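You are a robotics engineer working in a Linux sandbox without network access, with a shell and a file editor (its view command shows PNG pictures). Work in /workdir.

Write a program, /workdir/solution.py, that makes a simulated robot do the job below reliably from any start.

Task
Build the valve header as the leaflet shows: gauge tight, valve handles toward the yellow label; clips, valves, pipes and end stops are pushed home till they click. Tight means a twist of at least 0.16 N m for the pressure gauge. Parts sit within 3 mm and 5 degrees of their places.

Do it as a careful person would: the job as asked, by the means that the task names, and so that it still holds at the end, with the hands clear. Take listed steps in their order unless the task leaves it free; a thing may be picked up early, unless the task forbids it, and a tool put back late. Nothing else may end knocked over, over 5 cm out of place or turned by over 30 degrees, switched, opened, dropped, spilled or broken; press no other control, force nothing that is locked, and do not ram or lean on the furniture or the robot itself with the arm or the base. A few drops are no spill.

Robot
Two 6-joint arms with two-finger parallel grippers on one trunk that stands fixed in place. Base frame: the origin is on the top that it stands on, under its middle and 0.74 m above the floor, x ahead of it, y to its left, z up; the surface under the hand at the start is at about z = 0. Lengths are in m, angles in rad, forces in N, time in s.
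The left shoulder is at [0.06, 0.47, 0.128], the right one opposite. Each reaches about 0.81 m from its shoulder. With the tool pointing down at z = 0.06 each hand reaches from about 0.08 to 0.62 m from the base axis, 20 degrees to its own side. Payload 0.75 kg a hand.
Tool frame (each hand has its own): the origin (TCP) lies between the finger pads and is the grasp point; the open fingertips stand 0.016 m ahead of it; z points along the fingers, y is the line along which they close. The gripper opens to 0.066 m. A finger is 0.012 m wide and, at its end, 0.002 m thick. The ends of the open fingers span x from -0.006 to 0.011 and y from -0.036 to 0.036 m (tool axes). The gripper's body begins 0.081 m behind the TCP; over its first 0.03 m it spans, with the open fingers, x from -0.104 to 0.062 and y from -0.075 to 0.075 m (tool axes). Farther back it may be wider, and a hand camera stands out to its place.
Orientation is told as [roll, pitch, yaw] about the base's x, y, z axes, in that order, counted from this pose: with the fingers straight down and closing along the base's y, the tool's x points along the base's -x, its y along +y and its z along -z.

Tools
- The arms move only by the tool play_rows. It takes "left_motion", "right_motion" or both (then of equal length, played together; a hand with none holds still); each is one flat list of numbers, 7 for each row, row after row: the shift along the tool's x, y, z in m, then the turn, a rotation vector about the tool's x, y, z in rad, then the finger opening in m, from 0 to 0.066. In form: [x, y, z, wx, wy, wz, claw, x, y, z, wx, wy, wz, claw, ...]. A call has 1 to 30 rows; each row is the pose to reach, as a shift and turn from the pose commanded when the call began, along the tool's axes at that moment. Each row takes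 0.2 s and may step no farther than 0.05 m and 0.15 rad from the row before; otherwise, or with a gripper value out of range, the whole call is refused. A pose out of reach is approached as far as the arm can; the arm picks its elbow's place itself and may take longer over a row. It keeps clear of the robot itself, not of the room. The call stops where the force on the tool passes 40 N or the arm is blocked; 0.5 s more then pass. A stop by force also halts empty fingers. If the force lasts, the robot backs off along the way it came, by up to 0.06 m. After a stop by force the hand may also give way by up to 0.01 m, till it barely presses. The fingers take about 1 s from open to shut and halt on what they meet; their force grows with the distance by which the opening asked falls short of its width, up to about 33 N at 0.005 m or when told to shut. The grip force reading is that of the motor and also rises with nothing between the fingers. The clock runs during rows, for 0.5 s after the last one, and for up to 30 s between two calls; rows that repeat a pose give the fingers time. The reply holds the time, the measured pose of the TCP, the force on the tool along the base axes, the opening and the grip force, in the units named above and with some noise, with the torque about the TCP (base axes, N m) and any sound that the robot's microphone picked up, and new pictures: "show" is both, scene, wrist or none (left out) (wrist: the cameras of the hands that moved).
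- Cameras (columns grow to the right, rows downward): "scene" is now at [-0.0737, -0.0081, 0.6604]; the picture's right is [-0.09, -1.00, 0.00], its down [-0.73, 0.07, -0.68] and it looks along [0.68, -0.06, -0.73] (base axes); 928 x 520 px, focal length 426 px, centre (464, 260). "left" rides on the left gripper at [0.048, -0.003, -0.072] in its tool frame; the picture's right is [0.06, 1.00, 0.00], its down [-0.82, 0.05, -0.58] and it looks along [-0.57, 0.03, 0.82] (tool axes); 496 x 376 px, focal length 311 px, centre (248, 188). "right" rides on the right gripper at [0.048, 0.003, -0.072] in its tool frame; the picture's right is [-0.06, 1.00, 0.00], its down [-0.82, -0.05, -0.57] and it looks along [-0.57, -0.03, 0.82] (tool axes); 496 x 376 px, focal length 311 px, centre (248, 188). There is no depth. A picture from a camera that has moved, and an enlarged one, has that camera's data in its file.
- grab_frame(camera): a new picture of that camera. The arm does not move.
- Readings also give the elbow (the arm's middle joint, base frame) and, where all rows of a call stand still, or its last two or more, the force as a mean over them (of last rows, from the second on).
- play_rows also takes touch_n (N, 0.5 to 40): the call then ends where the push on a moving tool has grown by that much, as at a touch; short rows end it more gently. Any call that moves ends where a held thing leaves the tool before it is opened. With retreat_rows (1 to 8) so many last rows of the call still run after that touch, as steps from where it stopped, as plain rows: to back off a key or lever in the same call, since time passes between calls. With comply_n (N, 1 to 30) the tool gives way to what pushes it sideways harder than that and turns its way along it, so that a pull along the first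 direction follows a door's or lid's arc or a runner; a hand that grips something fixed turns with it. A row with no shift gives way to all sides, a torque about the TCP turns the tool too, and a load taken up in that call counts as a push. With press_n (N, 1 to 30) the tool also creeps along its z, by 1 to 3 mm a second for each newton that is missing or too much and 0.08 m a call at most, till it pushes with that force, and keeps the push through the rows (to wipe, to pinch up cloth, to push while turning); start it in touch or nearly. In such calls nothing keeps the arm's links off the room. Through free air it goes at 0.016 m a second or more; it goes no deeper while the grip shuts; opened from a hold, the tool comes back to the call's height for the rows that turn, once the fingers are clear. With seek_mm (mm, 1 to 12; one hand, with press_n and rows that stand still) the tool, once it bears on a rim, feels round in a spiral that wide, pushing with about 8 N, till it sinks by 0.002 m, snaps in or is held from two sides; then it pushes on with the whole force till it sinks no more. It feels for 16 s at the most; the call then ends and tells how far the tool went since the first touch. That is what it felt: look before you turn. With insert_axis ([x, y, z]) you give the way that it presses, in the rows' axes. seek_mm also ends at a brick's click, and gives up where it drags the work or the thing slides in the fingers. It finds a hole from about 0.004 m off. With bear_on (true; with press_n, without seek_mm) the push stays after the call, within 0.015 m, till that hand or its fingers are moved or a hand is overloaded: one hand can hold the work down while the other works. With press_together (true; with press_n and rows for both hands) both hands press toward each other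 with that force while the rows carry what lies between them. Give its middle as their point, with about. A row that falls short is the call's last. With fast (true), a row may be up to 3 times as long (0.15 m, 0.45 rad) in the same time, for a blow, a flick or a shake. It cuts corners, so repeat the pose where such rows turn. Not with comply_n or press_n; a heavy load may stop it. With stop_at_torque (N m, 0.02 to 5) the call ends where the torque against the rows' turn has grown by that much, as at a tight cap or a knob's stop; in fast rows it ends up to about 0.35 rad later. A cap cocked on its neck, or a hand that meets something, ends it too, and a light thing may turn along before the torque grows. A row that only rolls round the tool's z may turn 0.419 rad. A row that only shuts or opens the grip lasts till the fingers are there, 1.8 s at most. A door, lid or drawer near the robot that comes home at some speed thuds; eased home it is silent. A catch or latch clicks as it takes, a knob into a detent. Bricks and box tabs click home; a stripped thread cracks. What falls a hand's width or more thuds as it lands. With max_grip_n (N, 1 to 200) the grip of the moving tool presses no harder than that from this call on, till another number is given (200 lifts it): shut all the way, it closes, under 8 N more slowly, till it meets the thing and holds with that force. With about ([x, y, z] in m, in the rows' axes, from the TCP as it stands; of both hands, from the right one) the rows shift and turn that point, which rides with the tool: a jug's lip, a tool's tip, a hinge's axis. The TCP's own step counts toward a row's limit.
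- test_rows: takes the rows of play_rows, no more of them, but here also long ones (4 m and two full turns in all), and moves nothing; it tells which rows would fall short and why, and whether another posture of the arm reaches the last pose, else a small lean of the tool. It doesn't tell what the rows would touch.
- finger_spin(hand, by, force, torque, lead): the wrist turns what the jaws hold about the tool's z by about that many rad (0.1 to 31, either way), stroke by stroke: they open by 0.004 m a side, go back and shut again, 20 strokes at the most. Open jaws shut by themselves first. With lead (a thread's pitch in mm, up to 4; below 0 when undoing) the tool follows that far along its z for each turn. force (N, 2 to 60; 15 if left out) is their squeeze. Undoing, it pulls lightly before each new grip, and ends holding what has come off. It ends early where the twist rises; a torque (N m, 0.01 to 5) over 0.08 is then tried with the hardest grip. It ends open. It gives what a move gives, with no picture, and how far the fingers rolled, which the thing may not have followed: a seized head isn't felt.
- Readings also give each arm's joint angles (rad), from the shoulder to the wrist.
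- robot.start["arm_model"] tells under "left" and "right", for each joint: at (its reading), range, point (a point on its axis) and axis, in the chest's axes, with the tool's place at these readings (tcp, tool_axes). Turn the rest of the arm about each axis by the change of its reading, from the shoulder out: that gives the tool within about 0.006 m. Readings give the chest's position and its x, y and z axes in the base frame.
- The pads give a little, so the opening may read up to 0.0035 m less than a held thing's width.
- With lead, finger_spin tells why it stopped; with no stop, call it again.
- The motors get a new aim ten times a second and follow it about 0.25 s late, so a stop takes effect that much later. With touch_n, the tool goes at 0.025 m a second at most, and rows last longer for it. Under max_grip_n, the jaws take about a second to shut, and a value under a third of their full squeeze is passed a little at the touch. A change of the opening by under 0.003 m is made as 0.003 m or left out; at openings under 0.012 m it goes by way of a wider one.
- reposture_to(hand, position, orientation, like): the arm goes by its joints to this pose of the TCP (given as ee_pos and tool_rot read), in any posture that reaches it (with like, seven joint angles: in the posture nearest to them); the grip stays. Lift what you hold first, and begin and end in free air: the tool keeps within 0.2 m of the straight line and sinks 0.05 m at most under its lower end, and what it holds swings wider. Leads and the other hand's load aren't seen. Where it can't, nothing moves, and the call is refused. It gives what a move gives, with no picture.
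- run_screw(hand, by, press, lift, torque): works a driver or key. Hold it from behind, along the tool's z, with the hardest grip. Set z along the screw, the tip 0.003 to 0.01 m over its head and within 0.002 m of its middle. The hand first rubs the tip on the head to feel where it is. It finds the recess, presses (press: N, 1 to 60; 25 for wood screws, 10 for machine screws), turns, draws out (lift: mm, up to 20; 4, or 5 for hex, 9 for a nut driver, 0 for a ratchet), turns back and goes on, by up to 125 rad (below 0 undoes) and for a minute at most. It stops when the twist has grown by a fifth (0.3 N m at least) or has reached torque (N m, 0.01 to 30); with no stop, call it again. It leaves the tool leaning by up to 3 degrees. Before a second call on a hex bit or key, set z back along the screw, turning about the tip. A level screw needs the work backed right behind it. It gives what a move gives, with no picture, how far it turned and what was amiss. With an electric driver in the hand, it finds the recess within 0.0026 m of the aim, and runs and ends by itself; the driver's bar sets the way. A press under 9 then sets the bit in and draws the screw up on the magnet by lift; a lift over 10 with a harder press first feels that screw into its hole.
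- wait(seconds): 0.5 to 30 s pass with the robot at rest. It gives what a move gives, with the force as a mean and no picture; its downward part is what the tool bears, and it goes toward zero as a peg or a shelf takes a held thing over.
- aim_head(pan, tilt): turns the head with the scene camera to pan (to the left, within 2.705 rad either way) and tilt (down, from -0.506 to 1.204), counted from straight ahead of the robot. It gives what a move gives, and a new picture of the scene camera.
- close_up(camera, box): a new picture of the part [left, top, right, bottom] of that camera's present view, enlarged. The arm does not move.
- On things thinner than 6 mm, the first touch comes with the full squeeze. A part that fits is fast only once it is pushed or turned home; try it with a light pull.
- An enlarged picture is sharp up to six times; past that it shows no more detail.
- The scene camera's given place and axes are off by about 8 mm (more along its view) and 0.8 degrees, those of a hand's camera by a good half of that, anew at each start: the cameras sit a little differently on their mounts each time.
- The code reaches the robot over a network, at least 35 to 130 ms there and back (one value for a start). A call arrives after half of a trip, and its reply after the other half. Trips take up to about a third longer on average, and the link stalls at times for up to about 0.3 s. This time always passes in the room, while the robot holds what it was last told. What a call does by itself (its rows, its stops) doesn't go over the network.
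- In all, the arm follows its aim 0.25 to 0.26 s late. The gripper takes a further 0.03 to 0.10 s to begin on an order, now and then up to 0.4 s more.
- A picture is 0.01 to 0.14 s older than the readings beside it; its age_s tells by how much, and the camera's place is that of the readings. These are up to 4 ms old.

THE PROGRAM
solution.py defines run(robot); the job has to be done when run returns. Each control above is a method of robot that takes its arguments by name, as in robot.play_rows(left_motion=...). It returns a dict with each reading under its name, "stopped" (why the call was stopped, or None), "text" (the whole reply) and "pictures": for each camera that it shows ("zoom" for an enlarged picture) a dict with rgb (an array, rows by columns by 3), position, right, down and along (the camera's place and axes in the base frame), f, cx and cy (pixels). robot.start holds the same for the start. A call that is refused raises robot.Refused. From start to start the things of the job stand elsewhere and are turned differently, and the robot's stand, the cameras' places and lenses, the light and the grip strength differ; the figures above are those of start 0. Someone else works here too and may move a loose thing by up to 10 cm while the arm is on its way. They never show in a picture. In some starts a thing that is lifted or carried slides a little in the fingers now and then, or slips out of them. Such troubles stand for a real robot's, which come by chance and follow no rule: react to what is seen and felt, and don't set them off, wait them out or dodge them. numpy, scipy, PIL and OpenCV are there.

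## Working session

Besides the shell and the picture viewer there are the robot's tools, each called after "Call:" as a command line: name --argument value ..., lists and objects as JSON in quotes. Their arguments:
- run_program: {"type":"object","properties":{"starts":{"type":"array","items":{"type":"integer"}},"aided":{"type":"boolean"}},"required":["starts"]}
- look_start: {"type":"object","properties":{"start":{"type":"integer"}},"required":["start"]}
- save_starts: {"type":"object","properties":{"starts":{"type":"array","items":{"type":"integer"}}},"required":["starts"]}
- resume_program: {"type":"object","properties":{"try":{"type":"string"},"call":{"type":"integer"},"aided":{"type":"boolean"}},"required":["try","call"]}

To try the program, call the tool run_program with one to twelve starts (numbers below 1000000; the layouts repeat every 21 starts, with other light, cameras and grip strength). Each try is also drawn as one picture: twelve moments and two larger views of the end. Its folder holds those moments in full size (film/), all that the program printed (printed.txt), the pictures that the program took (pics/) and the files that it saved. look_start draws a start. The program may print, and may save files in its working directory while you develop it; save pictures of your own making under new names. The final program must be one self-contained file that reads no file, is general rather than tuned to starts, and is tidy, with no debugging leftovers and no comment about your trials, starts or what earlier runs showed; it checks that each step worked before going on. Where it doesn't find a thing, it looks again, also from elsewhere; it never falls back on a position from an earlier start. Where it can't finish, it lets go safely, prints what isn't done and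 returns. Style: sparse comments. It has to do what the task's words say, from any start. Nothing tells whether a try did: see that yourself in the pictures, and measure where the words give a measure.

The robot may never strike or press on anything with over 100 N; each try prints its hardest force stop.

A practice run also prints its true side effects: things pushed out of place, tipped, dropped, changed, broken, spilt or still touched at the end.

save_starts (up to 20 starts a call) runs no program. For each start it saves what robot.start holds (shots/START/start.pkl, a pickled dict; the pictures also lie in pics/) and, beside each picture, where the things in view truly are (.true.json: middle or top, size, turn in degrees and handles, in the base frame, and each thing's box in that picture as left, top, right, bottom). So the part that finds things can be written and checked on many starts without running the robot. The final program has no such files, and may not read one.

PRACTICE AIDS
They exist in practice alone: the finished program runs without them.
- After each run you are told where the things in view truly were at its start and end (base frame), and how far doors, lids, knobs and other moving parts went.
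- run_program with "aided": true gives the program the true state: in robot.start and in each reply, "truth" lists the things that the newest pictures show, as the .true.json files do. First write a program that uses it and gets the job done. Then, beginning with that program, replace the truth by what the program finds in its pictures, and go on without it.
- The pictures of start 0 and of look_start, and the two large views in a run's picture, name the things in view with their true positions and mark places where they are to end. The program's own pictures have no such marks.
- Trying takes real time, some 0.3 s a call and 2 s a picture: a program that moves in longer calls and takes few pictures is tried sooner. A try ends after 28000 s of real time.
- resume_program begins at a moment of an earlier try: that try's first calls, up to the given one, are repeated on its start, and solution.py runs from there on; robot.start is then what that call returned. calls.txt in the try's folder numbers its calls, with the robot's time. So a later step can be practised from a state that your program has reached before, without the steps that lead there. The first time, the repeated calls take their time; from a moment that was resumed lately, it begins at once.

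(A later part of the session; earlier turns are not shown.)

```bash
cd /workdir; ls; wc -l src/*.py; cat mk.sh; cat src/a_geom.py src/b_parts.py
```

```text
dev
mk.sh
pics
runs
shots
solution.py
src
start0
view
  229 src/a_geom.py
  122 src/b_parts.py
  248 src/c_vision.py
  115 src/d_arm.py
  142 src/e_bench.py
  192 src/f_hand.py
  272 src/g_plan.py
 1320 total
#!/bin/bash
cd /workdir; cat src/*.py "$@" > solution.py
"""Builds the valve header. Lengths are in mm, poses are 4 x 4 matrices."""
import itertools

import cv2
import numpy as np
from scipy.spatial.transform import Rotation

PI = np.pi
DEG = PI / 180
X, Y, Z = np.eye(3)
RNG = np.random.default_rng(0)


# ---------------------------------------------------------------- geometry

def unit(v):
    return v / (np.linalg.norm(v, axis=-1, keepdims=True) + 1e-12)


def norm(v):
    return float(np.linalg.norm(v))


def rot(w):
    a = norm(w)
    if a < 1e-12:
        return np.eye(3)
    x, y, z = np.asarray(w) / a
    k = np.array([[0, -z, y], [z, 0, -x], [-y, x, 0]])
    return np.eye(3) + np.sin(a) * k + (1 - np.cos(a)) * k @ k


def rotvec(R):
    return Rotation.from_matrix(R[:3, :3]).as_rotvec()


def pose(p=(0, 0, 0), R=None):
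    T = np.eye(4)
    T[:3, 3] = p
    if R is not None:
        T[:3, :3] = R
    return T


def turn(w, about=(0, 0, 0)):
    R = rot(w)
    return pose(about - R @ about, R)


def inv(T):
    return pose(-T[:3, :3].T @ T[:3, 3], T[:3, :3].T)


def apply(T, P):
    return np.asarray(P, float) @ T[:3, :3].T + T[:3, 3]


def shifted(T, v):
    return pose(T[:3, 3] + v, T[:3, :3])


def gap(A, B):
    """Shift and turn, in base axes, that lead from A to B."""
    return B[:3, 3] - A[:3, 3], rotvec(B[:3, :3] @ A[:3, :3].T)


def nudged(T, v, w):
    return pose(T[:3, 3] + v, rot(w) @ T[:3, :3])


def blend(A, B, s):
    v, w = gap(A, B)
    return nudged(A, s * v, s * w)


def angle(a, b):
    return float(np.arccos(np.clip(unit(a) @ unit(b), -1, 1)))


def swing(a, b):
    """The least turn that takes direction a to direction b."""
    return unit(np.cross(a, b)) * angle(a, b)


def frame(z, x):
    z = unit(np.asarray(z, float))
    y = unit(np.cross(z, x))
    return np.c_[np.cross(y, z), y, z]


def heading(a):
    return np.array([np.cos(a), np.sin(a), 0])


# ---------------------------------------------------------------- solids

RED, BLUE, WHITE, BRASS, COPPER, BLACK, GREY, WOOD, PLAIN = range(9)
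BOX, ROD, RING = range(3)


def box(x, y, z, stuff):
    lim = np.array([a if np.ndim(a) else (-a, a) for a in (x, y, z)], float)
    lim.sort(axis=1)
    return BOX, np.eye(3), lim.mean(1), np.diff(lim)[:, 0] / 2, stuff


def slab(a, b, across, wide, thick, stuff):
    """A box from a to b that reaches by wide toward across; thick is its span along the third axis."""
    a, b = np.array(a, float), np.array(b, float)
    R = frame(b - a, across)
    _, _, c, half, _ = box((0, wide), thick, (0, norm(b - a)), stuff)
    return BOX, R, a + R @ c, half, stuff


def rod(r, z0, z1, stuff, at=(0, 0, 0), axis=Z, kind=ROD):
    R = frame(axis, Y if abs(axis[1]) < .9 else X)
    return kind, R, at + axis * (z0 + z1) / 2, np.array([r, r, abs(z1 - z0) / 2]), stuff


def ring(r, z, stuff, **place):
    """A circle that shows in pictures but has no body."""
    return rod(r, z, z, stuff, kind=RING, **place)


class Shape:
    """A set of boxes and cylinders."""

    def __init__(self, solids=(), arrays=None):
        self.arrays = arrays or [np.array(a) for a in zip(*solids)]
        self.kind, self.R, self.c, self.half, self.stuff = self.arrays
        self.marks = None

    def at(self, T):
        out = Shape(arrays=[self.kind, T[:3, :3] @ self.R, apply(T, self.c), self.half, self.stuff])
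        out.marks = self.creases()
        return out

    def only(self, keep):
        return Shape(arrays=[a[keep] for a in self.arrays])

    def __add__(self, other):
        if other is None:
            return self
        return Shape(arrays=[np.concatenate(p) for p in zip(self.arrays, other.arrays)])

    def local(self, P):
        return (P[None] - self.c[:, None]) @ self.R

    def distance(self, P):
        """Signed distance of each point from each solid."""
        L = self.local(P)
        q = np.abs(L) - self.half[:, None]
        k = self.kind != BOX
        q[k, :, 0] = np.hypot(L[k, :, 0], L[k, :, 1]) - self.half[k, :1]
        q[k, :, 1] = -1e3
        d = np.sqrt((np.maximum(q, 0) ** 2).sum(-1)) + np.minimum(q.max(-1), 0)
        d[self.kind == RING] = 1e3
        return d

    def cast(self, eye, P, shrink=0.):
        """First solid on each ray from eye through P, and where (1 is at P)."""
        o = self.local(eye[None]).astype(np.float32)
        d = ((P - eye) @ self.R + 1e-9).astype(np.float32)
        h = np.maximum(self.half - shrink, 1e-3)[:, None].astype(np.float32)
        a, b = (-h - o) / d, (h - o) / d
        lo, hi = np.minimum(a, b), np.maximum(a, b)
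        t0 = np.maximum(np.maximum(lo[..., 0], lo[..., 1]), lo[..., 2])
        t1 = np.minimum(np.minimum(hi[..., 0], hi[..., 1]), hi[..., 2])
        k = self.kind == ROD
        o, d = o[k], d[k]
        A = d[..., 0] ** 2 + d[..., 1] ** 2
        mid = -(o[..., 0] * d[..., 0] + o[..., 1] * d[..., 1]) / A
        room = h[k, :, 0] ** 2 - (o[..., 0] * d[..., 1] - o[..., 1] * d[..., 0]) ** 2 / A
        span = np.where(room > 0, np.sqrt(np.abs(room) / A), -1)
        t0[k], t1[k] = np.maximum(t0[k], mid - span), np.minimum(t1[k], mid + span)
        t0[(t0 > t1) | (t0 < 0) | (self.kind == RING)[:, None]] = np.inf
        first = t0.argmin(0)
        return first, t0[first, np.arange(len(P))]

    def creases(self):
        """Points on the box edges and cylinder rims: solid, place in it, direction."""
        if self.marks is None:
            out = []
            for k, (kind, h) in enumerate(zip(self.kind, self.half)):
                if kind == BOX:
                    for axis, s, t in itertools.product(range(3), (-1, 1), (-1, 1)):
                        u = np.roll([[v, s, t] for v in spread(h[axis])], axis, 1)
                        out.append((np.full(len(u), k), u, np.tile(np.eye(3)[axis], (len(u), 1))))
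                    continue
                a = np.linspace(0, 2 * PI, int(np.clip(h[0] * 3, 16, 56)), endpoint=False)
                for s in (-1, 1)[:1 + (kind == ROD)]:
                    out.append((np.full(len(a), k), np.c_[np.cos(a), np.sin(a), 0 * a + s],
                                np.c_[-np.sin(a), np.cos(a), 0 * a]))
            self.marks = [np.concatenate(a) for a in zip(*out)]
        return self.marks

    def outline(self, eye):
        """The creases and the cylinders' flanks as seen from eye."""
        out = [self.creases()]
        for k in np.flatnonzero(self.kind == ROD):
            o = (eye - self.c[k]) @ self.R[k]
            ratio = self.half[k, 0] / (np.hypot(o[0], o[1]) + 1e-9)
            if ratio < 1:
                v = spread(self.half[k, 2])
                for a in np.arctan2(o[1], o[0]) + np.arccos(ratio) * np.array([-1, 1]):
                    out.append((np.full(len(v), k), heading(a) + np.outer(v, Z), np.tile(Z, (len(v), 1))))
        return [np.concatenate(a) for a in zip(*out)]

    def near(self, p, reach):
        return self.only(self.distance(np.asarray(p, float)[None])[:, 0] < reach)

    def hulls(self):
        a = (np.arange(12) + .5) * PI / 6
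        u = np.array([np.c_[np.cos(a), np.sin(a), 0 * a + s] for s in (-1, 1)]).reshape(1, -1, 3)
        u = np.where(self.kind[:, None, None] == BOX, np.sign(u), u)
        return self.c[:, None] + (u * self.half[:, None]) @ self.R.transpose(0, 2, 1)

    def points(self, k, u):
        return self.c[k] + np.einsum('nij,nj->ni', self.R[k], u * self.half[k])


def spread(half):
    n = int(np.clip(half if half < 16 else 12 + half / 4, 1, 50))
    return (np.arange(n) * 2 + 1) / n - 1


def join(shapes):
    shapes = [s for s in shapes if s is not None]
    return Shape(arrays=[np.concatenate(a) for a in zip(*(s.arrays for s in shapes))]) if shapes else None


# ---------------------------------------------------------------- the parts

BOARD_TOP = 14.
BOARD_X, BOARD_Y = (-105., 225.), 350.
COLOURS = {'blue': BLUE, 'white': WHITE, 'red': RED}
HOLDER_X = {'blue': -55., 'white': 20., 'red': 95.}
SPIGOT_Y = {'blue': 32., 'white': -23., 'red': -78.}
STUD_Y, SADDLE_Y = 86.3, 125.3


def board_shape():
    s = [box(BOARD_X, BOARD_Y, (-BOARD_TOP, 0), WOOD), rod(5, 0, 8, WOOD, np.array([175., 310, 0]))]
    for a in (-1, 1):
        s += [box((56 * a, 68 * a), 30, (0, 8.5), WOOD), box(30, (171 * a, 183 * a), (0, 8.5), WOOD)]
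    for x in HOLDER_X.values():
        s += [rod(7, 0, 11, WOOD, np.array([x, -235, 0])), rod(15, 0, 17, WOOD, np.array([x, 235, 0]))]
    return Shape(s)


def mount_shape():
    s = [box(55, 170, (0, 16), WHITE), box((31, 51), 65, (15, 16.1), BRASS)]
    for y in (-SADDLE_Y, SADDLE_Y):
        span = (y - 12.3, y + 12.3)
        s.append(box(22.6, span, (16, 28), BLACK))
        for a in (-1, 1):
            s += [box((13.5 * a, 19.9 * a), span, (28, 53.5), BLACK), box((15.5 * a, 19.4 * a), span, (52.5, 55.5), BLACK)]
            s += [box((19.9 * a, 22.6 * a), (y + 10.6 * b, y + 12.3 * b), (28, 50.5), BLACK) for b in (-1, 1)]
    return Shape(s)


def header_shape():
    s = [box(12.7, 140, 12.7, BRASS), rod(11.7, -168, -150, BRASS, axis=Y), rod(6.9, 12.7, 24.5, BRASS, STUD_Y * Y)]
    for a in (-1, 1):
        s += [box(16, (140 * a, 149 * a), 14.8, BRASS), box(14.8, (140 * a, 149 * a), 16, BRASS),
              box(14.8, (145 * a, 150 * a), 14.8, BRASS)]
    for y in SPIGOT_Y.values():
        s += [rod(10.3, 12.7, 16, BRASS, y * Y), rod(7.9, 16, 32, COPPER, y * Y), rod(6.9, 31, 33, COPPER, y * Y)]
    return Shape(s)


def clip_shape():
    return Shape([box(23, 10, (13, 19), GREY)] + [box((20.4 * a, 23 * a), 9.8, (0, 13), GREY) for a in (-1, 1)])


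def gauge_shape():
    return Shape([rod(10.7, 0, 15.5, BRASS), rod(5.4, 15.5, 21, BRASS), rod(25, -8.5, 12, BLACK, 45 * Z, X),
                  rod(23, -10.5, -8, BLACK, 45 * Z, X), rod(23, 11, 12.2, PLAIN, 45 * Z, X)])


def valve_shape(c):
    return Shape([rod(12, .7, 17.5, c), rod(11.3, 0, 1, c), rod(11.3, 17.5, 44.5, BRASS), rod(12, 44.5, 61.3, c),
                  rod(11.3, 61, 62, c), rod(4.8, 10, 19, BRASS, 31 * Z, X), box((18.3, 25), 5.1, (13.7, 48.3), c),
                  ring(7.8, 0, c), ring(7.8, 62, c)])


def pipe_shape(c):
    return Shape([rod(8, 0, 85, c), ring(5.7, 0, c), ring(5.7, 85, c)])


def stop_shape(c):
    return Shape([rod(12, .5, 3.5, c), rod(12, 3.5, 7.8, PLAIN), rod(12, 7.8, 16, c), rod(12, 16, 19.8, c),
                  rod(10, 19.8, 22, c), ring(8, .5, c)])


def leaflet_shape():
    return Shape([slab([95, 0, 8], [-55, 0, 265], X, -3, (-210, 210), WHITE), box((-97, 90), 210, (0, 4), PLAIN)])


def tray_shape():
    walls = [box(*spans, (0, 26), RED) for a in (-1, 1) for spans in (((56 * a, 60 * a), 60), (60, (56 * a, 60 * a)))]
    return Shape([box(60, 60, (0, 3), RED)] + walls)


BOARD, MOUNT, LEAFLET, TRAY = board_shape(), mount_shape(), leaflet_shape(), tray_shape()
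FLIP = turn(PI * Z)


class Part:
    """A loose thing: its shape, the ways it can lie (ups), and the turns that leave it looking the same (twins)."""

    def __init__(self, name, shape, middle, ups, twins=(), colour=None):
        self.name, self.shape, self.middle, self.colour = name, shape, np.array(middle, float), colour
        self.kind = name.split()[-1]
        self.round = self.kind in ('pipe', 'stop')
        self.twins = np.array([np.eye(4)] + list(twins))
        self.stuffs = [s for s in np.unique(shape.stuff) if s < WOOD]
        P = np.concatenate([shape.points(*shape.outline(d * 1e4)[:2]) for d in (X, Y, X + Y, X - Y)])
        self.skin = P[np.unique(np.round(P / 3.5), axis=0, return_index=True)[1]]
        self.radius = np.linalg.norm(self.skin - self.middle, axis=1).max()
        self.rests = []
        for up in ups:
            R = frame(up, Z if abs(up[2]) < .9 else X).T
            self.rests.append(pose(np.r_[-(R @ self.middle)[:2], -(P @ R[2]).min()], R))
        self.T, self.home = None, False

    def centre(self, T=None):
        return apply(self.T if T is None else T, self.middle)

    def lying(self, step):
        """Its poses on a level top, with the middle over the origin."""
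        out = []
        for rest in self.rests:
            whole = step if self.round and abs(rest[2, 2]) > .9 else 180 if self.kind == 'clip' and rest[2, 2] else 360
            out += [turn(a * DEG * Z) @ rest for a in np.arange(0, whole, step)]
        return out


def make_parts():
    spins = [turn(a * DEG * Z) for a in range(15, 360, 15)]
    parts = [Part('header', header_shape(), (0, -3, 0), (Z, X, -X))]
    for colour, c in COLOURS.items():
        parts.append(Part(colour + ' pipe', pipe_shape(c), 42.5 * Z, (Z, X), spins, colour))
    for colour, c in COLOURS.items():
        parts.append(Part(colour + ' valve', valve_shape(c), (2, 0, 31), ((-.28, .96, 0), Z), [turn(PI * X, 31 * Z)], colour))
    parts.append(Part('gauge', gauge_shape(), 38 * Z, (Z, X, -X)))
    for which in ('first', 'second'):
        parts.append(Part(which + ' clip', clip_shape(), 12 * Z, (Z, -Z, Y, X), [FLIP]))
    for colour, c in COLOURS.items():
        parts.append(Part(colour + ' stop', stop_shape(c), 11 * Z, (Z, -Z, X), spins, colour))
    return parts
```

```bash
cd /workdir; cat src/c_vision.py src/d_arm.py
```

```text
# ---------------------------------------------------------------- pictures

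def ramp(v, lo, hi):
    return np.clip((v - lo) / (hi - lo), 0, 1)


def stuff_maps(rgb):
    """How much each pixel looks like each material, from 0 to 1."""
    rgb = cv2.GaussianBlur(rgb, (0, 0), .8)
    h, s, v = cv2.split(cv2.cvtColor(rgb, cv2.COLOR_RGB2HSV))
    r, g, b = cv2.split(rgb + .005)
    h = np.where(h > 300, h - 360, h)
    lit = ramp(v * s, .03, .09)
    return {
        RED: ramp(s, .45, .62) * ramp(h, 16, 9) * ramp(h, -40, -25) * lit,
        BLUE: ramp(s, .35, .52) * ramp(h, 195, 205) * ramp(h, 260, 245) * lit,
        WHITE: ramp(s, .25, .14) * ramp(v, .38, .65) * ramp(r / g, .92, .98),
        BRASS: ramp(s, .54, .7) * ramp(h, 27, 33) * ramp(h, 68, 58) * lit,
        COPPER: ramp(s, .54, .7) * ramp(h, 8, 14) * ramp(h, 33, 27) * lit,
        BLACK: ramp(v, .38, .22) * ramp(v * s, .16, .09),
        GREY: ramp(v, .66, .52) * ramp(v * s, .16, .09) * np.maximum(ramp(b / g, .99, 1.025), ramp(v, .45, .3)),
    }


def sample(image, uv):
    uv = uv.astype(np.float32)
    return cv2.remap(image, uv[..., 0], uv[..., 1], cv2.INTER_LINEAR, borderMode=cv2.BORDER_REPLICATE)


def white_balance(rgb):
    """Gains that give the board's plywood its usual tint."""
    c = rgb[::3, ::3].reshape(-1, 3) + 1e-3
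    g, b = c[:, 1] / c[:, 0], c[:, 2] / c[:, 0]
    wood = (c[:, 0] > 100) & (c[:, 0] < 250) & (b > .5) & (b < .86) & (g < 1.03) & (g / b > 1.15) & (g / b < 1.45)
    if wood.mean() < .02:
        return np.ones(3)
    gain = np.array([1, .88 / np.median(g[wood]), .68 / np.median(b[wood])])
    return gain / gain.min()


class View:
    """A picture with its camera; T is the camera's pose in the frame that is fitted in."""

    def __init__(self, picture, gain=1.):
        self.raw = picture['rgb']
        self.rgb = np.minimum(self.raw * (gain / 255.), 1).astype(np.float32)
        self.f = picture['f']
        self.centre = np.array([picture['cx'], picture['cy']]) - .5
        self.size = np.array(self.rgb.shape[1::-1])
        self.told = pose(np.array(picture['position']) * 1e3, frame(picture['along'], picture['right']))
        self.T = self.told
        self.stuff = stuff_maps(self.rgb)
        self.smooth = cv2.GaussianBlur(np.sqrt(self.rgb + .02), (0, 0), .9)
        self.fields = {}

    @property
    def eye(self):
        return self.T[:3, 3]

    def project(self, P):
        L = (P - self.eye) @ self.T[:3, :3]
        return self.centre + self.f * L[..., :2] / np.maximum(L[..., 2:], 1)

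    def depth(self, P):
        return (P - self.eye) @ self.T[:3, 2]

    def rays(self, uv):
        d = (np.asarray(uv, float) - self.centre) / self.f
        return d @ self.T[:3, :2].T + self.T[:3, 2]

    def on_level(self, uv, z):
        d = self.rays(uv)
        return self.eye + d * (z - self.eye[2]) / d[..., 2:]

    def inside(self, uv, margin=3):
        return ((uv > margin) & (uv < self.size - 1 - margin)).all(-1)

    def paint(self, shape, scale):
        """The pixels that a shape covers, in the picture shrunk by scale."""
        mask = np.zeros(np.round(self.size[::-1] / scale).astype(int), np.uint8)
        for P in shape.hulls():
            if self.depth(P).min() > 5:
                uv = np.clip((self.project(P) + .5) / scale - .5, -1e4, 1e4)
                cv2.fillConvexPoly(mask, cv2.convexHull(np.round(uv * 4).astype(np.int32)), 1, shift=2)
        return mask

    def field(self, stuff, blur):
        """Slope of a material's map, or doubled edge direction, about 1 on a clean edge."""
        if (stuff, blur) not in self.fields:
            if stuff is None:
                if blur == 0:
                    gx, gy = (cv2.Sobel(self.smooth, -1, a, 1 - a, scale=1 / 8) for a in (1, 0))
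                    xx, yy, xy = ((a * b).sum(-1) for a, b in ((gx, gx), (gy, gy), (gx, gy)))
                    out = np.dstack([xx - yy, 2 * xy]) / (xx + yy + 4e-4)[..., None]
                else:
                    out = cv2.GaussianBlur(self.field(None, 0), (0, 0), blur) * (.5 + blur / 2)
            else:
                m = cv2.GaussianBlur(self.stuff[stuff], (0, 0), blur)
                out = np.dstack([cv2.Sobel(m, -1, a, 1 - a, scale=(blur + .3) * 2.5 / 8) for a in (1, 0)])
            self.fields[stuff, blur] = out
        return self.fields[stuff, blur]


class Edges:
    """The visible edge points of a shape in a view, with the material on either side."""

    def __init__(self, view, shape, others=None, most=500):
        self.view = view
        k, u, d = shape.outline(view.eye)
        P = shape.points(k, u)
        keep = np.flatnonzero(view.inside(view.project(P)) & (view.depth(P) > 15))
        keep = keep[shape.cast(view.eye, P[keep], .08)[1] > 1 - .4 / view.depth(P[keep])]
        if len(keep) > 1.5 * most:
            keep = keep[np.linspace(0, len(keep) - 1, int(1.5 * most)).astype(int)]
        k, u, d, P = k[keep], u[keep], d[keep], P[keep]
        uv, z = view.project(P), view.depth(P)
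        t = view.project(P + .1 * np.einsum('nij,nj->ni', shape.R[k], d)) - uv
        n = unit(np.c_[-t[:, 1], t[:, 0]])
        good = np.linalg.norm(t, axis=1) * z / view.f > .02
        whole = shape + others
        sides = []
        for s in (-1, 1):
            first, far = whole.cast(view.eye, view.eye + view.rays(uv + 2 * s * n) * z[:, None])
            sides.append(np.where(np.isfinite(far), whole.stuff[first], -1))
            good &= ~((first >= len(shape.kind)) & (far < 1 - 6 / z))
        self.k, self.u, self.P, self.uv, self.z, self.n = (a[good] for a in (k, u, P, uv, z, n))
        self.behind, self.ahead = sides[0][good], sides[1][good]
        self.border = self.behind != self.ahead
        self.count = len(self.P)

    def slope(self, about):
        """Pixel shift of each point for a shift and a turn of the shape about a point."""
        R = self.view.T[:3, :3]
        xy = (self.uv - self.view.centre) / self.view.f
        J = (R.T[None, :2] - xy[..., None] * R[:, 2]) * (self.view.f / self.z)[:, None, None]
        return np.concatenate([J, np.cross((self.P - about)[:, None], J)], -1)

    def support(self, uv, blur, pick=slice(None)):
        """How well the picture shows these edges at the places uv (points by tries by 2)."""
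        n, behind, ahead = self.n[pick], self.behind[pick], self.ahead[pick]
        n = n.astype(np.float32)[:, None]
        e = sample(self.view.field(None, blur), uv)
        plain = e[..., 0] * (n[..., 0] ** 2 - n[..., 1] ** 2) + e[..., 1] * 2 * n[..., 0] * n[..., 1]
        out = .4 * np.clip(plain, -.3, 1)
        signed, count = np.zeros_like(out), np.zeros((len(out), 1), np.float32)
        for stuff in self.view.stuff:
            sign = (ahead == stuff).astype(np.float32) - (behind == stuff)
            i = np.flatnonzero(sign)
            if len(i):
                g = sample(self.view.field(stuff, blur), uv[i])
                signed[i] += sign[i, None] * (g[..., 0] * n[i, :, 0] + g[..., 1] * n[i, :, 1])
                count[i] += 1
        return out + .6 * np.clip(signed / np.sqrt(np.maximum(count, 1)), -.5, 1)

    def measure(self, reach):
        """Offset along the normal to the likeliest edge near each point, and its weight."""
        steps = np.arange(-np.ceil(reach) - 1, np.ceil(reach) + 1.1, .5)
        uv = self.uv[:, None] + steps[:, None] * self.n[:, None]
        colour = sample(self.view.smooth, uv)
        g = np.linalg.norm(colour[:, 2:] - colour[:, :-2], axis=-1)
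        fit = np.maximum(self.support(uv[:, 2:-2], 1.5), 0)
        mid = g[:, 1:-1]
        merit = fit * mid / (mid + .02) * ((mid >= g[:, 2:]) & (mid >= g[:, :-2]))
        i = (merit * np.exp(-(steps[2:-2] / reach) ** 2)).argmax(1)
        j = np.arange(self.count)
        a, b, c = g[j, i], g[j, i + 1], g[j, i + 2]
        return steps[i + 2] + .25 * np.clip((c - a) / (2 * b - a - c + 1e-9), -1, 1), merit[j, i]


def leeway(shift, spin, axes=np.eye(3)):
    """Six columns that span the likely shifts (mm) and turns (degrees) along the given axes."""
    S = np.zeros((6, 6))
    S[:3, :3] = axes[:3, :3] * shift
    S[3:, 3:] = axes[:3, :3] * spin * DEG
    return S


class Fit:
    """Pose of a shape from its edges in one or more views, starting from a guess T and a leeway."""

    def __init__(self, views, shape, T, S, others=None, about=(0, 0, 0), search=True, tries=500):
        self.views, self.shape, self.others, self.S = views, shape, others, S
        self.start, self.about = T, apply(T, about)
        self.x = np.zeros(6)
        self.score, self.count, self.matched, self.cov = 0., 0, 0., S @ S.T
        if search:
            self.search(tries)
        self.refine((5, 3, 2, 1.5) if search else (7, 4, 2.5, 1.5))

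    @property
    def T(self):
        m = self.S @ self.x
        return shifted(turn(m[3:], self.about), m[:3]) @ self.start

    def edges(self, most=500):
        shape = self.shape.at(self.T)
        found = [Edges(v, shape, self.others, most) for v in self.views]
        pivot = self.about + (self.S @ self.x)[:3]
        return [(e, e.slope(pivot) @ self.S) for e in found if e.count]

    def search(self, tries):
        swarm, shrink = None, 1.
        for blur in (12, 6, 6, 3, 3, 1.5):
            seen = self.edges(130)
            if not seen:
                return
            J = np.concatenate([j for _, j in seen])
            size = np.sqrt((J ** 2).sum(1).mean(0)) + 1e-6
            if swarm is None:
                if blur > 3 and size.max() < 1.2 * blur:
                    continue
                swarm = RNG.normal(size=(3 * tries, 6))
            else:
                jitter = RNG.normal(size=(tries, 6)) * np.minimum(.7 * blur / size, shrink)
                jitter[:len(swarm)] = 0
                swarm = np.resize(swarm, (tries, 6)) + jitter
            shrink *= .7
            score = 0
            for e, j in seen:
                uv = e.uv[:, None] + (j @ (swarm - self.x).T).transpose(0, 2, 1)
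                score = score + e.support(uv, blur).sum(0)
            score = score / len(J) - .004 * (swarm ** 2).sum(1)
            swarm = swarm[np.argsort(-score)[:tries // 12]]
            self.x = swarm[0].copy()

    def refine(self, reaches):
        for reach in reaches:
            seen = self.edges()
            if not seen:
                self.score, self.count, self.matched = 0., 0, 0.
                return
            J = np.concatenate([np.einsum('ni,nij->nj', e.n, j) for e, j in seen])
            off, merit = (np.concatenate(a) for a in zip(*(e.measure(reach) for e, _ in seen)))
            step = np.zeros(6)
            for _ in range(5):
                miss = off - J @ step
                w = merit / (1 + (miss / (reach / 2.5)) ** 2) ** 2 * min(1, 150 / len(J))
                H = J.T @ (w[:, None] * J) + np.eye(6)
                step = np.linalg.solve(H, J.T @ (w * off) - self.x)
            self.x = self.x + step
        hit = merit * np.exp(-(miss / 1.5) ** 2)
        border = np.concatenate([e.border for e, _ in seen])
        self.count = int(border.sum())
        self.score = float(hit.sum() / (self.count + .4 * (len(J) - self.count) + 10))
        self.matched = float(((hit > .12) & border).sum() / (self.count + 5))
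        self.cov = self.S @ np.linalg.inv(H) @ self.S.T


# ---------------------------------------------------------------- arm model

LEFT, RIGHT = -1, 1
LOW = np.array([-3., -1.78, .5, -3., .22, -3.])
HIGH = np.array([3., 1.19, 3.1, 3., 2.1, 3.])
FLANGE = np.array([[0, 0, 1.], [0, 1, 0], [-1, 0, 0]])
DOWN = np.diag([-1., 1, -1])
UPPER, FORE, TOOL = np.array([60., 0, 300]), 300., 199.7
OPEN = 66.


def shoulder(side):
    return np.array([60., -470 * side, 128])


def spin(axis, a):
    R = np.zeros(np.shape(a) + (3, 3))
    i, j = (axis + 1) % 3, (axis + 2) % 3
    R[..., axis, axis] = 1
    R[..., i, i] = R[..., j, j] = np.cos(a)
    R[..., j, i], R[..., i, j] = np.sin(a), -np.sin(a)
    return R


def links(side, q):
    """Tool pose, wrist and elbow for joint angles (one set or many)."""
    q = np.moveaxis(q, -1, 0)
    A = spin(2, side * q[0]) @ spin(1, q[1])
    B = A @ spin(1, q[2] - PI / 2)
    C = B @ spin(0, side * q[3]) @ spin(1, q[4]) @ spin(0, side * q[5])
    elbow = shoulder(side) + A @ UPPER
    wrist = elbow + B[..., 0] * FORE
    T = np.zeros(C.shape[:-2] + (4, 4))
    T[..., :3, :3], T[..., :3, 3], T[..., 3, 3] = C @ FLANGE, wrist + C[..., 0] * TOOL, 1
    return T, wrist, elbow


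def forward(side, q):
    return links(side, q)[0]


def inverse(side, T):
    """Joint angles for tool poses, and by how much the stretched arm falls short."""
    C = T[..., :3, :3] @ FLANGE.T
    w = T[..., :3, 3] - C[..., 0] * TOOL - shoulder(side)
    a, r = np.arctan2(w[..., 1], w[..., 0]), np.hypot(w[..., 0], w[..., 1])
    d, upper = np.hypot(r, w[..., 2]), norm(UPPER)
    up = np.arctan2(w[..., 2], r) + np.arccos(np.clip((upper ** 2 + d ** 2 - FORE ** 2) / (2 * upper * d), -1, 1))
    rise = np.arctan2(w[..., 2] - upper * np.sin(up), r - upper * np.cos(up))
    q1 = PI / 2 - up - np.arctan2(UPPER[0], UPPER[2])
    M = np.swapaxes(spin(2, a) @ spin(1, -rise), -1, -2) @ C
    q = np.stack([side * a, q1, PI / 2 - q1 - rise, side * np.arctan2(M[..., 1, 0], -M[..., 2, 0]),
                  np.arccos(np.clip(M[..., 0, 0], -1, 1)), side * np.arctan2(M[..., 0, 1], M[..., 0, 2])], -1)
    return q, np.maximum(d - upper - FORE, 0)


def jacobian(side, q):
    T = forward(side, q + 1e-5 * np.eye(7, 6, -1))
    return np.array([np.r_[gap(T[0], t)] for t in T[1:]]).T * 1e5


def lens(side):
    """The hand camera's stated pose in the tool's axes."""
    return pose([48, 3 * side, -72], frame([-.5749, -.0343 * side, .8175], [-.0598 * side, .9982, 0]))


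def finger_shape(opening, filled=True):
    s = []
    for a in (-1, 1):
        y = a * opening / 2
        s += [box((-1.9, 7.8), (y, y + 1.37 * a), (12, 15), BLACK),
              slab([-1.9, y, 15], [-21.2, y + 5.4 * a, -38.5], X, 6, (0, -1.2 * a), BLACK),
              slab([7.8, y + 1.37 * a, 15], [16.4, y + 21.2 * a, -28.5], -X, 6, (0, -1.2 * a), BLACK)]
        if filled:
            for b in (6, 14, 24, 36, 50, 66):
                span = (y + a * (.1 * b + 1), y + a * min(1 + .45 * b, 25))
                s.append(box((max(-1 - .36 * b, -25), 7 + .25 * b), span, (15 - b, 7 - 1.15 * b), BLACK))
    return Shape(s)


GRIPPER = Shape([box(20, 75, (-101, -81), BLACK), box((-40, 25), 22, (-135, -101), BLACK), box((44, 60), 8, (-88, -73), BLACK),
                 box((-115, -40), 21, (-130, -90), BLACK), box(25, 30, (-210, -135), BLACK)])


def hand_balls():
    """Balls that fill the hand: place in the tool's axes, share of the opening along y, radius."""
    out = []
    for s, b in itertools.product((-1, 1), (1, 5, 10, 16, 23, 31, 41, 53, 67, 82)):
        inner, outer = .08 * b, min(1.6 + .45 * b, 26)
        r = (outer - inner) / 2
        for x in np.linspace(max(-2 - .36 * b, -27) + .8 * r, min(8 + .25 * b, 27) - .8 * r, 3):
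            out.append((x, s * (inner + r), 15.5 - b, s / 2, r))
    out += [(x, y, -91, 0, 15) for x in (-11, 11) for y in np.linspace(-66, 66, 7)]
    out += [(x, 0, z, 0, r) for x, z, r in ((52, -79, 13), (36, -88, 11), (5, -116, 28), (-25, -116, 28), (-60, -112, 24),
                                            (-93, -108, 30), (0, -148, 34), (0, -175, 36), (0, -200, 44))]
    return np.array(out)


HAND = hand_balls()
RADII = np.r_[HAND[:, 4], [46, 40, 36, 36, 36, 40, 52], [42] * 4]
WARY = np.r_[np.clip((15 - HAND[:, 2]) / 16, 0, 8), [10] * 11]


def hand_points(T, opening):
    P = HAND[:, :3] + np.multiply.outer(opening, np.outer(HAND[:, 3], Y))
    return P @ np.swapaxes(T[..., :3, :3], -1, -2) + T[..., None, :3, 3]


def arm_points(side, q, opening):
    T, wrist, elbow = links(side, q)
    fore = [wrist + (elbow - wrist) * s for s in np.linspace(1 / 7, 1, 7)]
    upper = [elbow + (shoulder(side) - elbow) * s for s in (.2, .4, .6, .8)]
    return np.concatenate([hand_points(T, opening), np.stack(fore + upper, -2)], -2)
```

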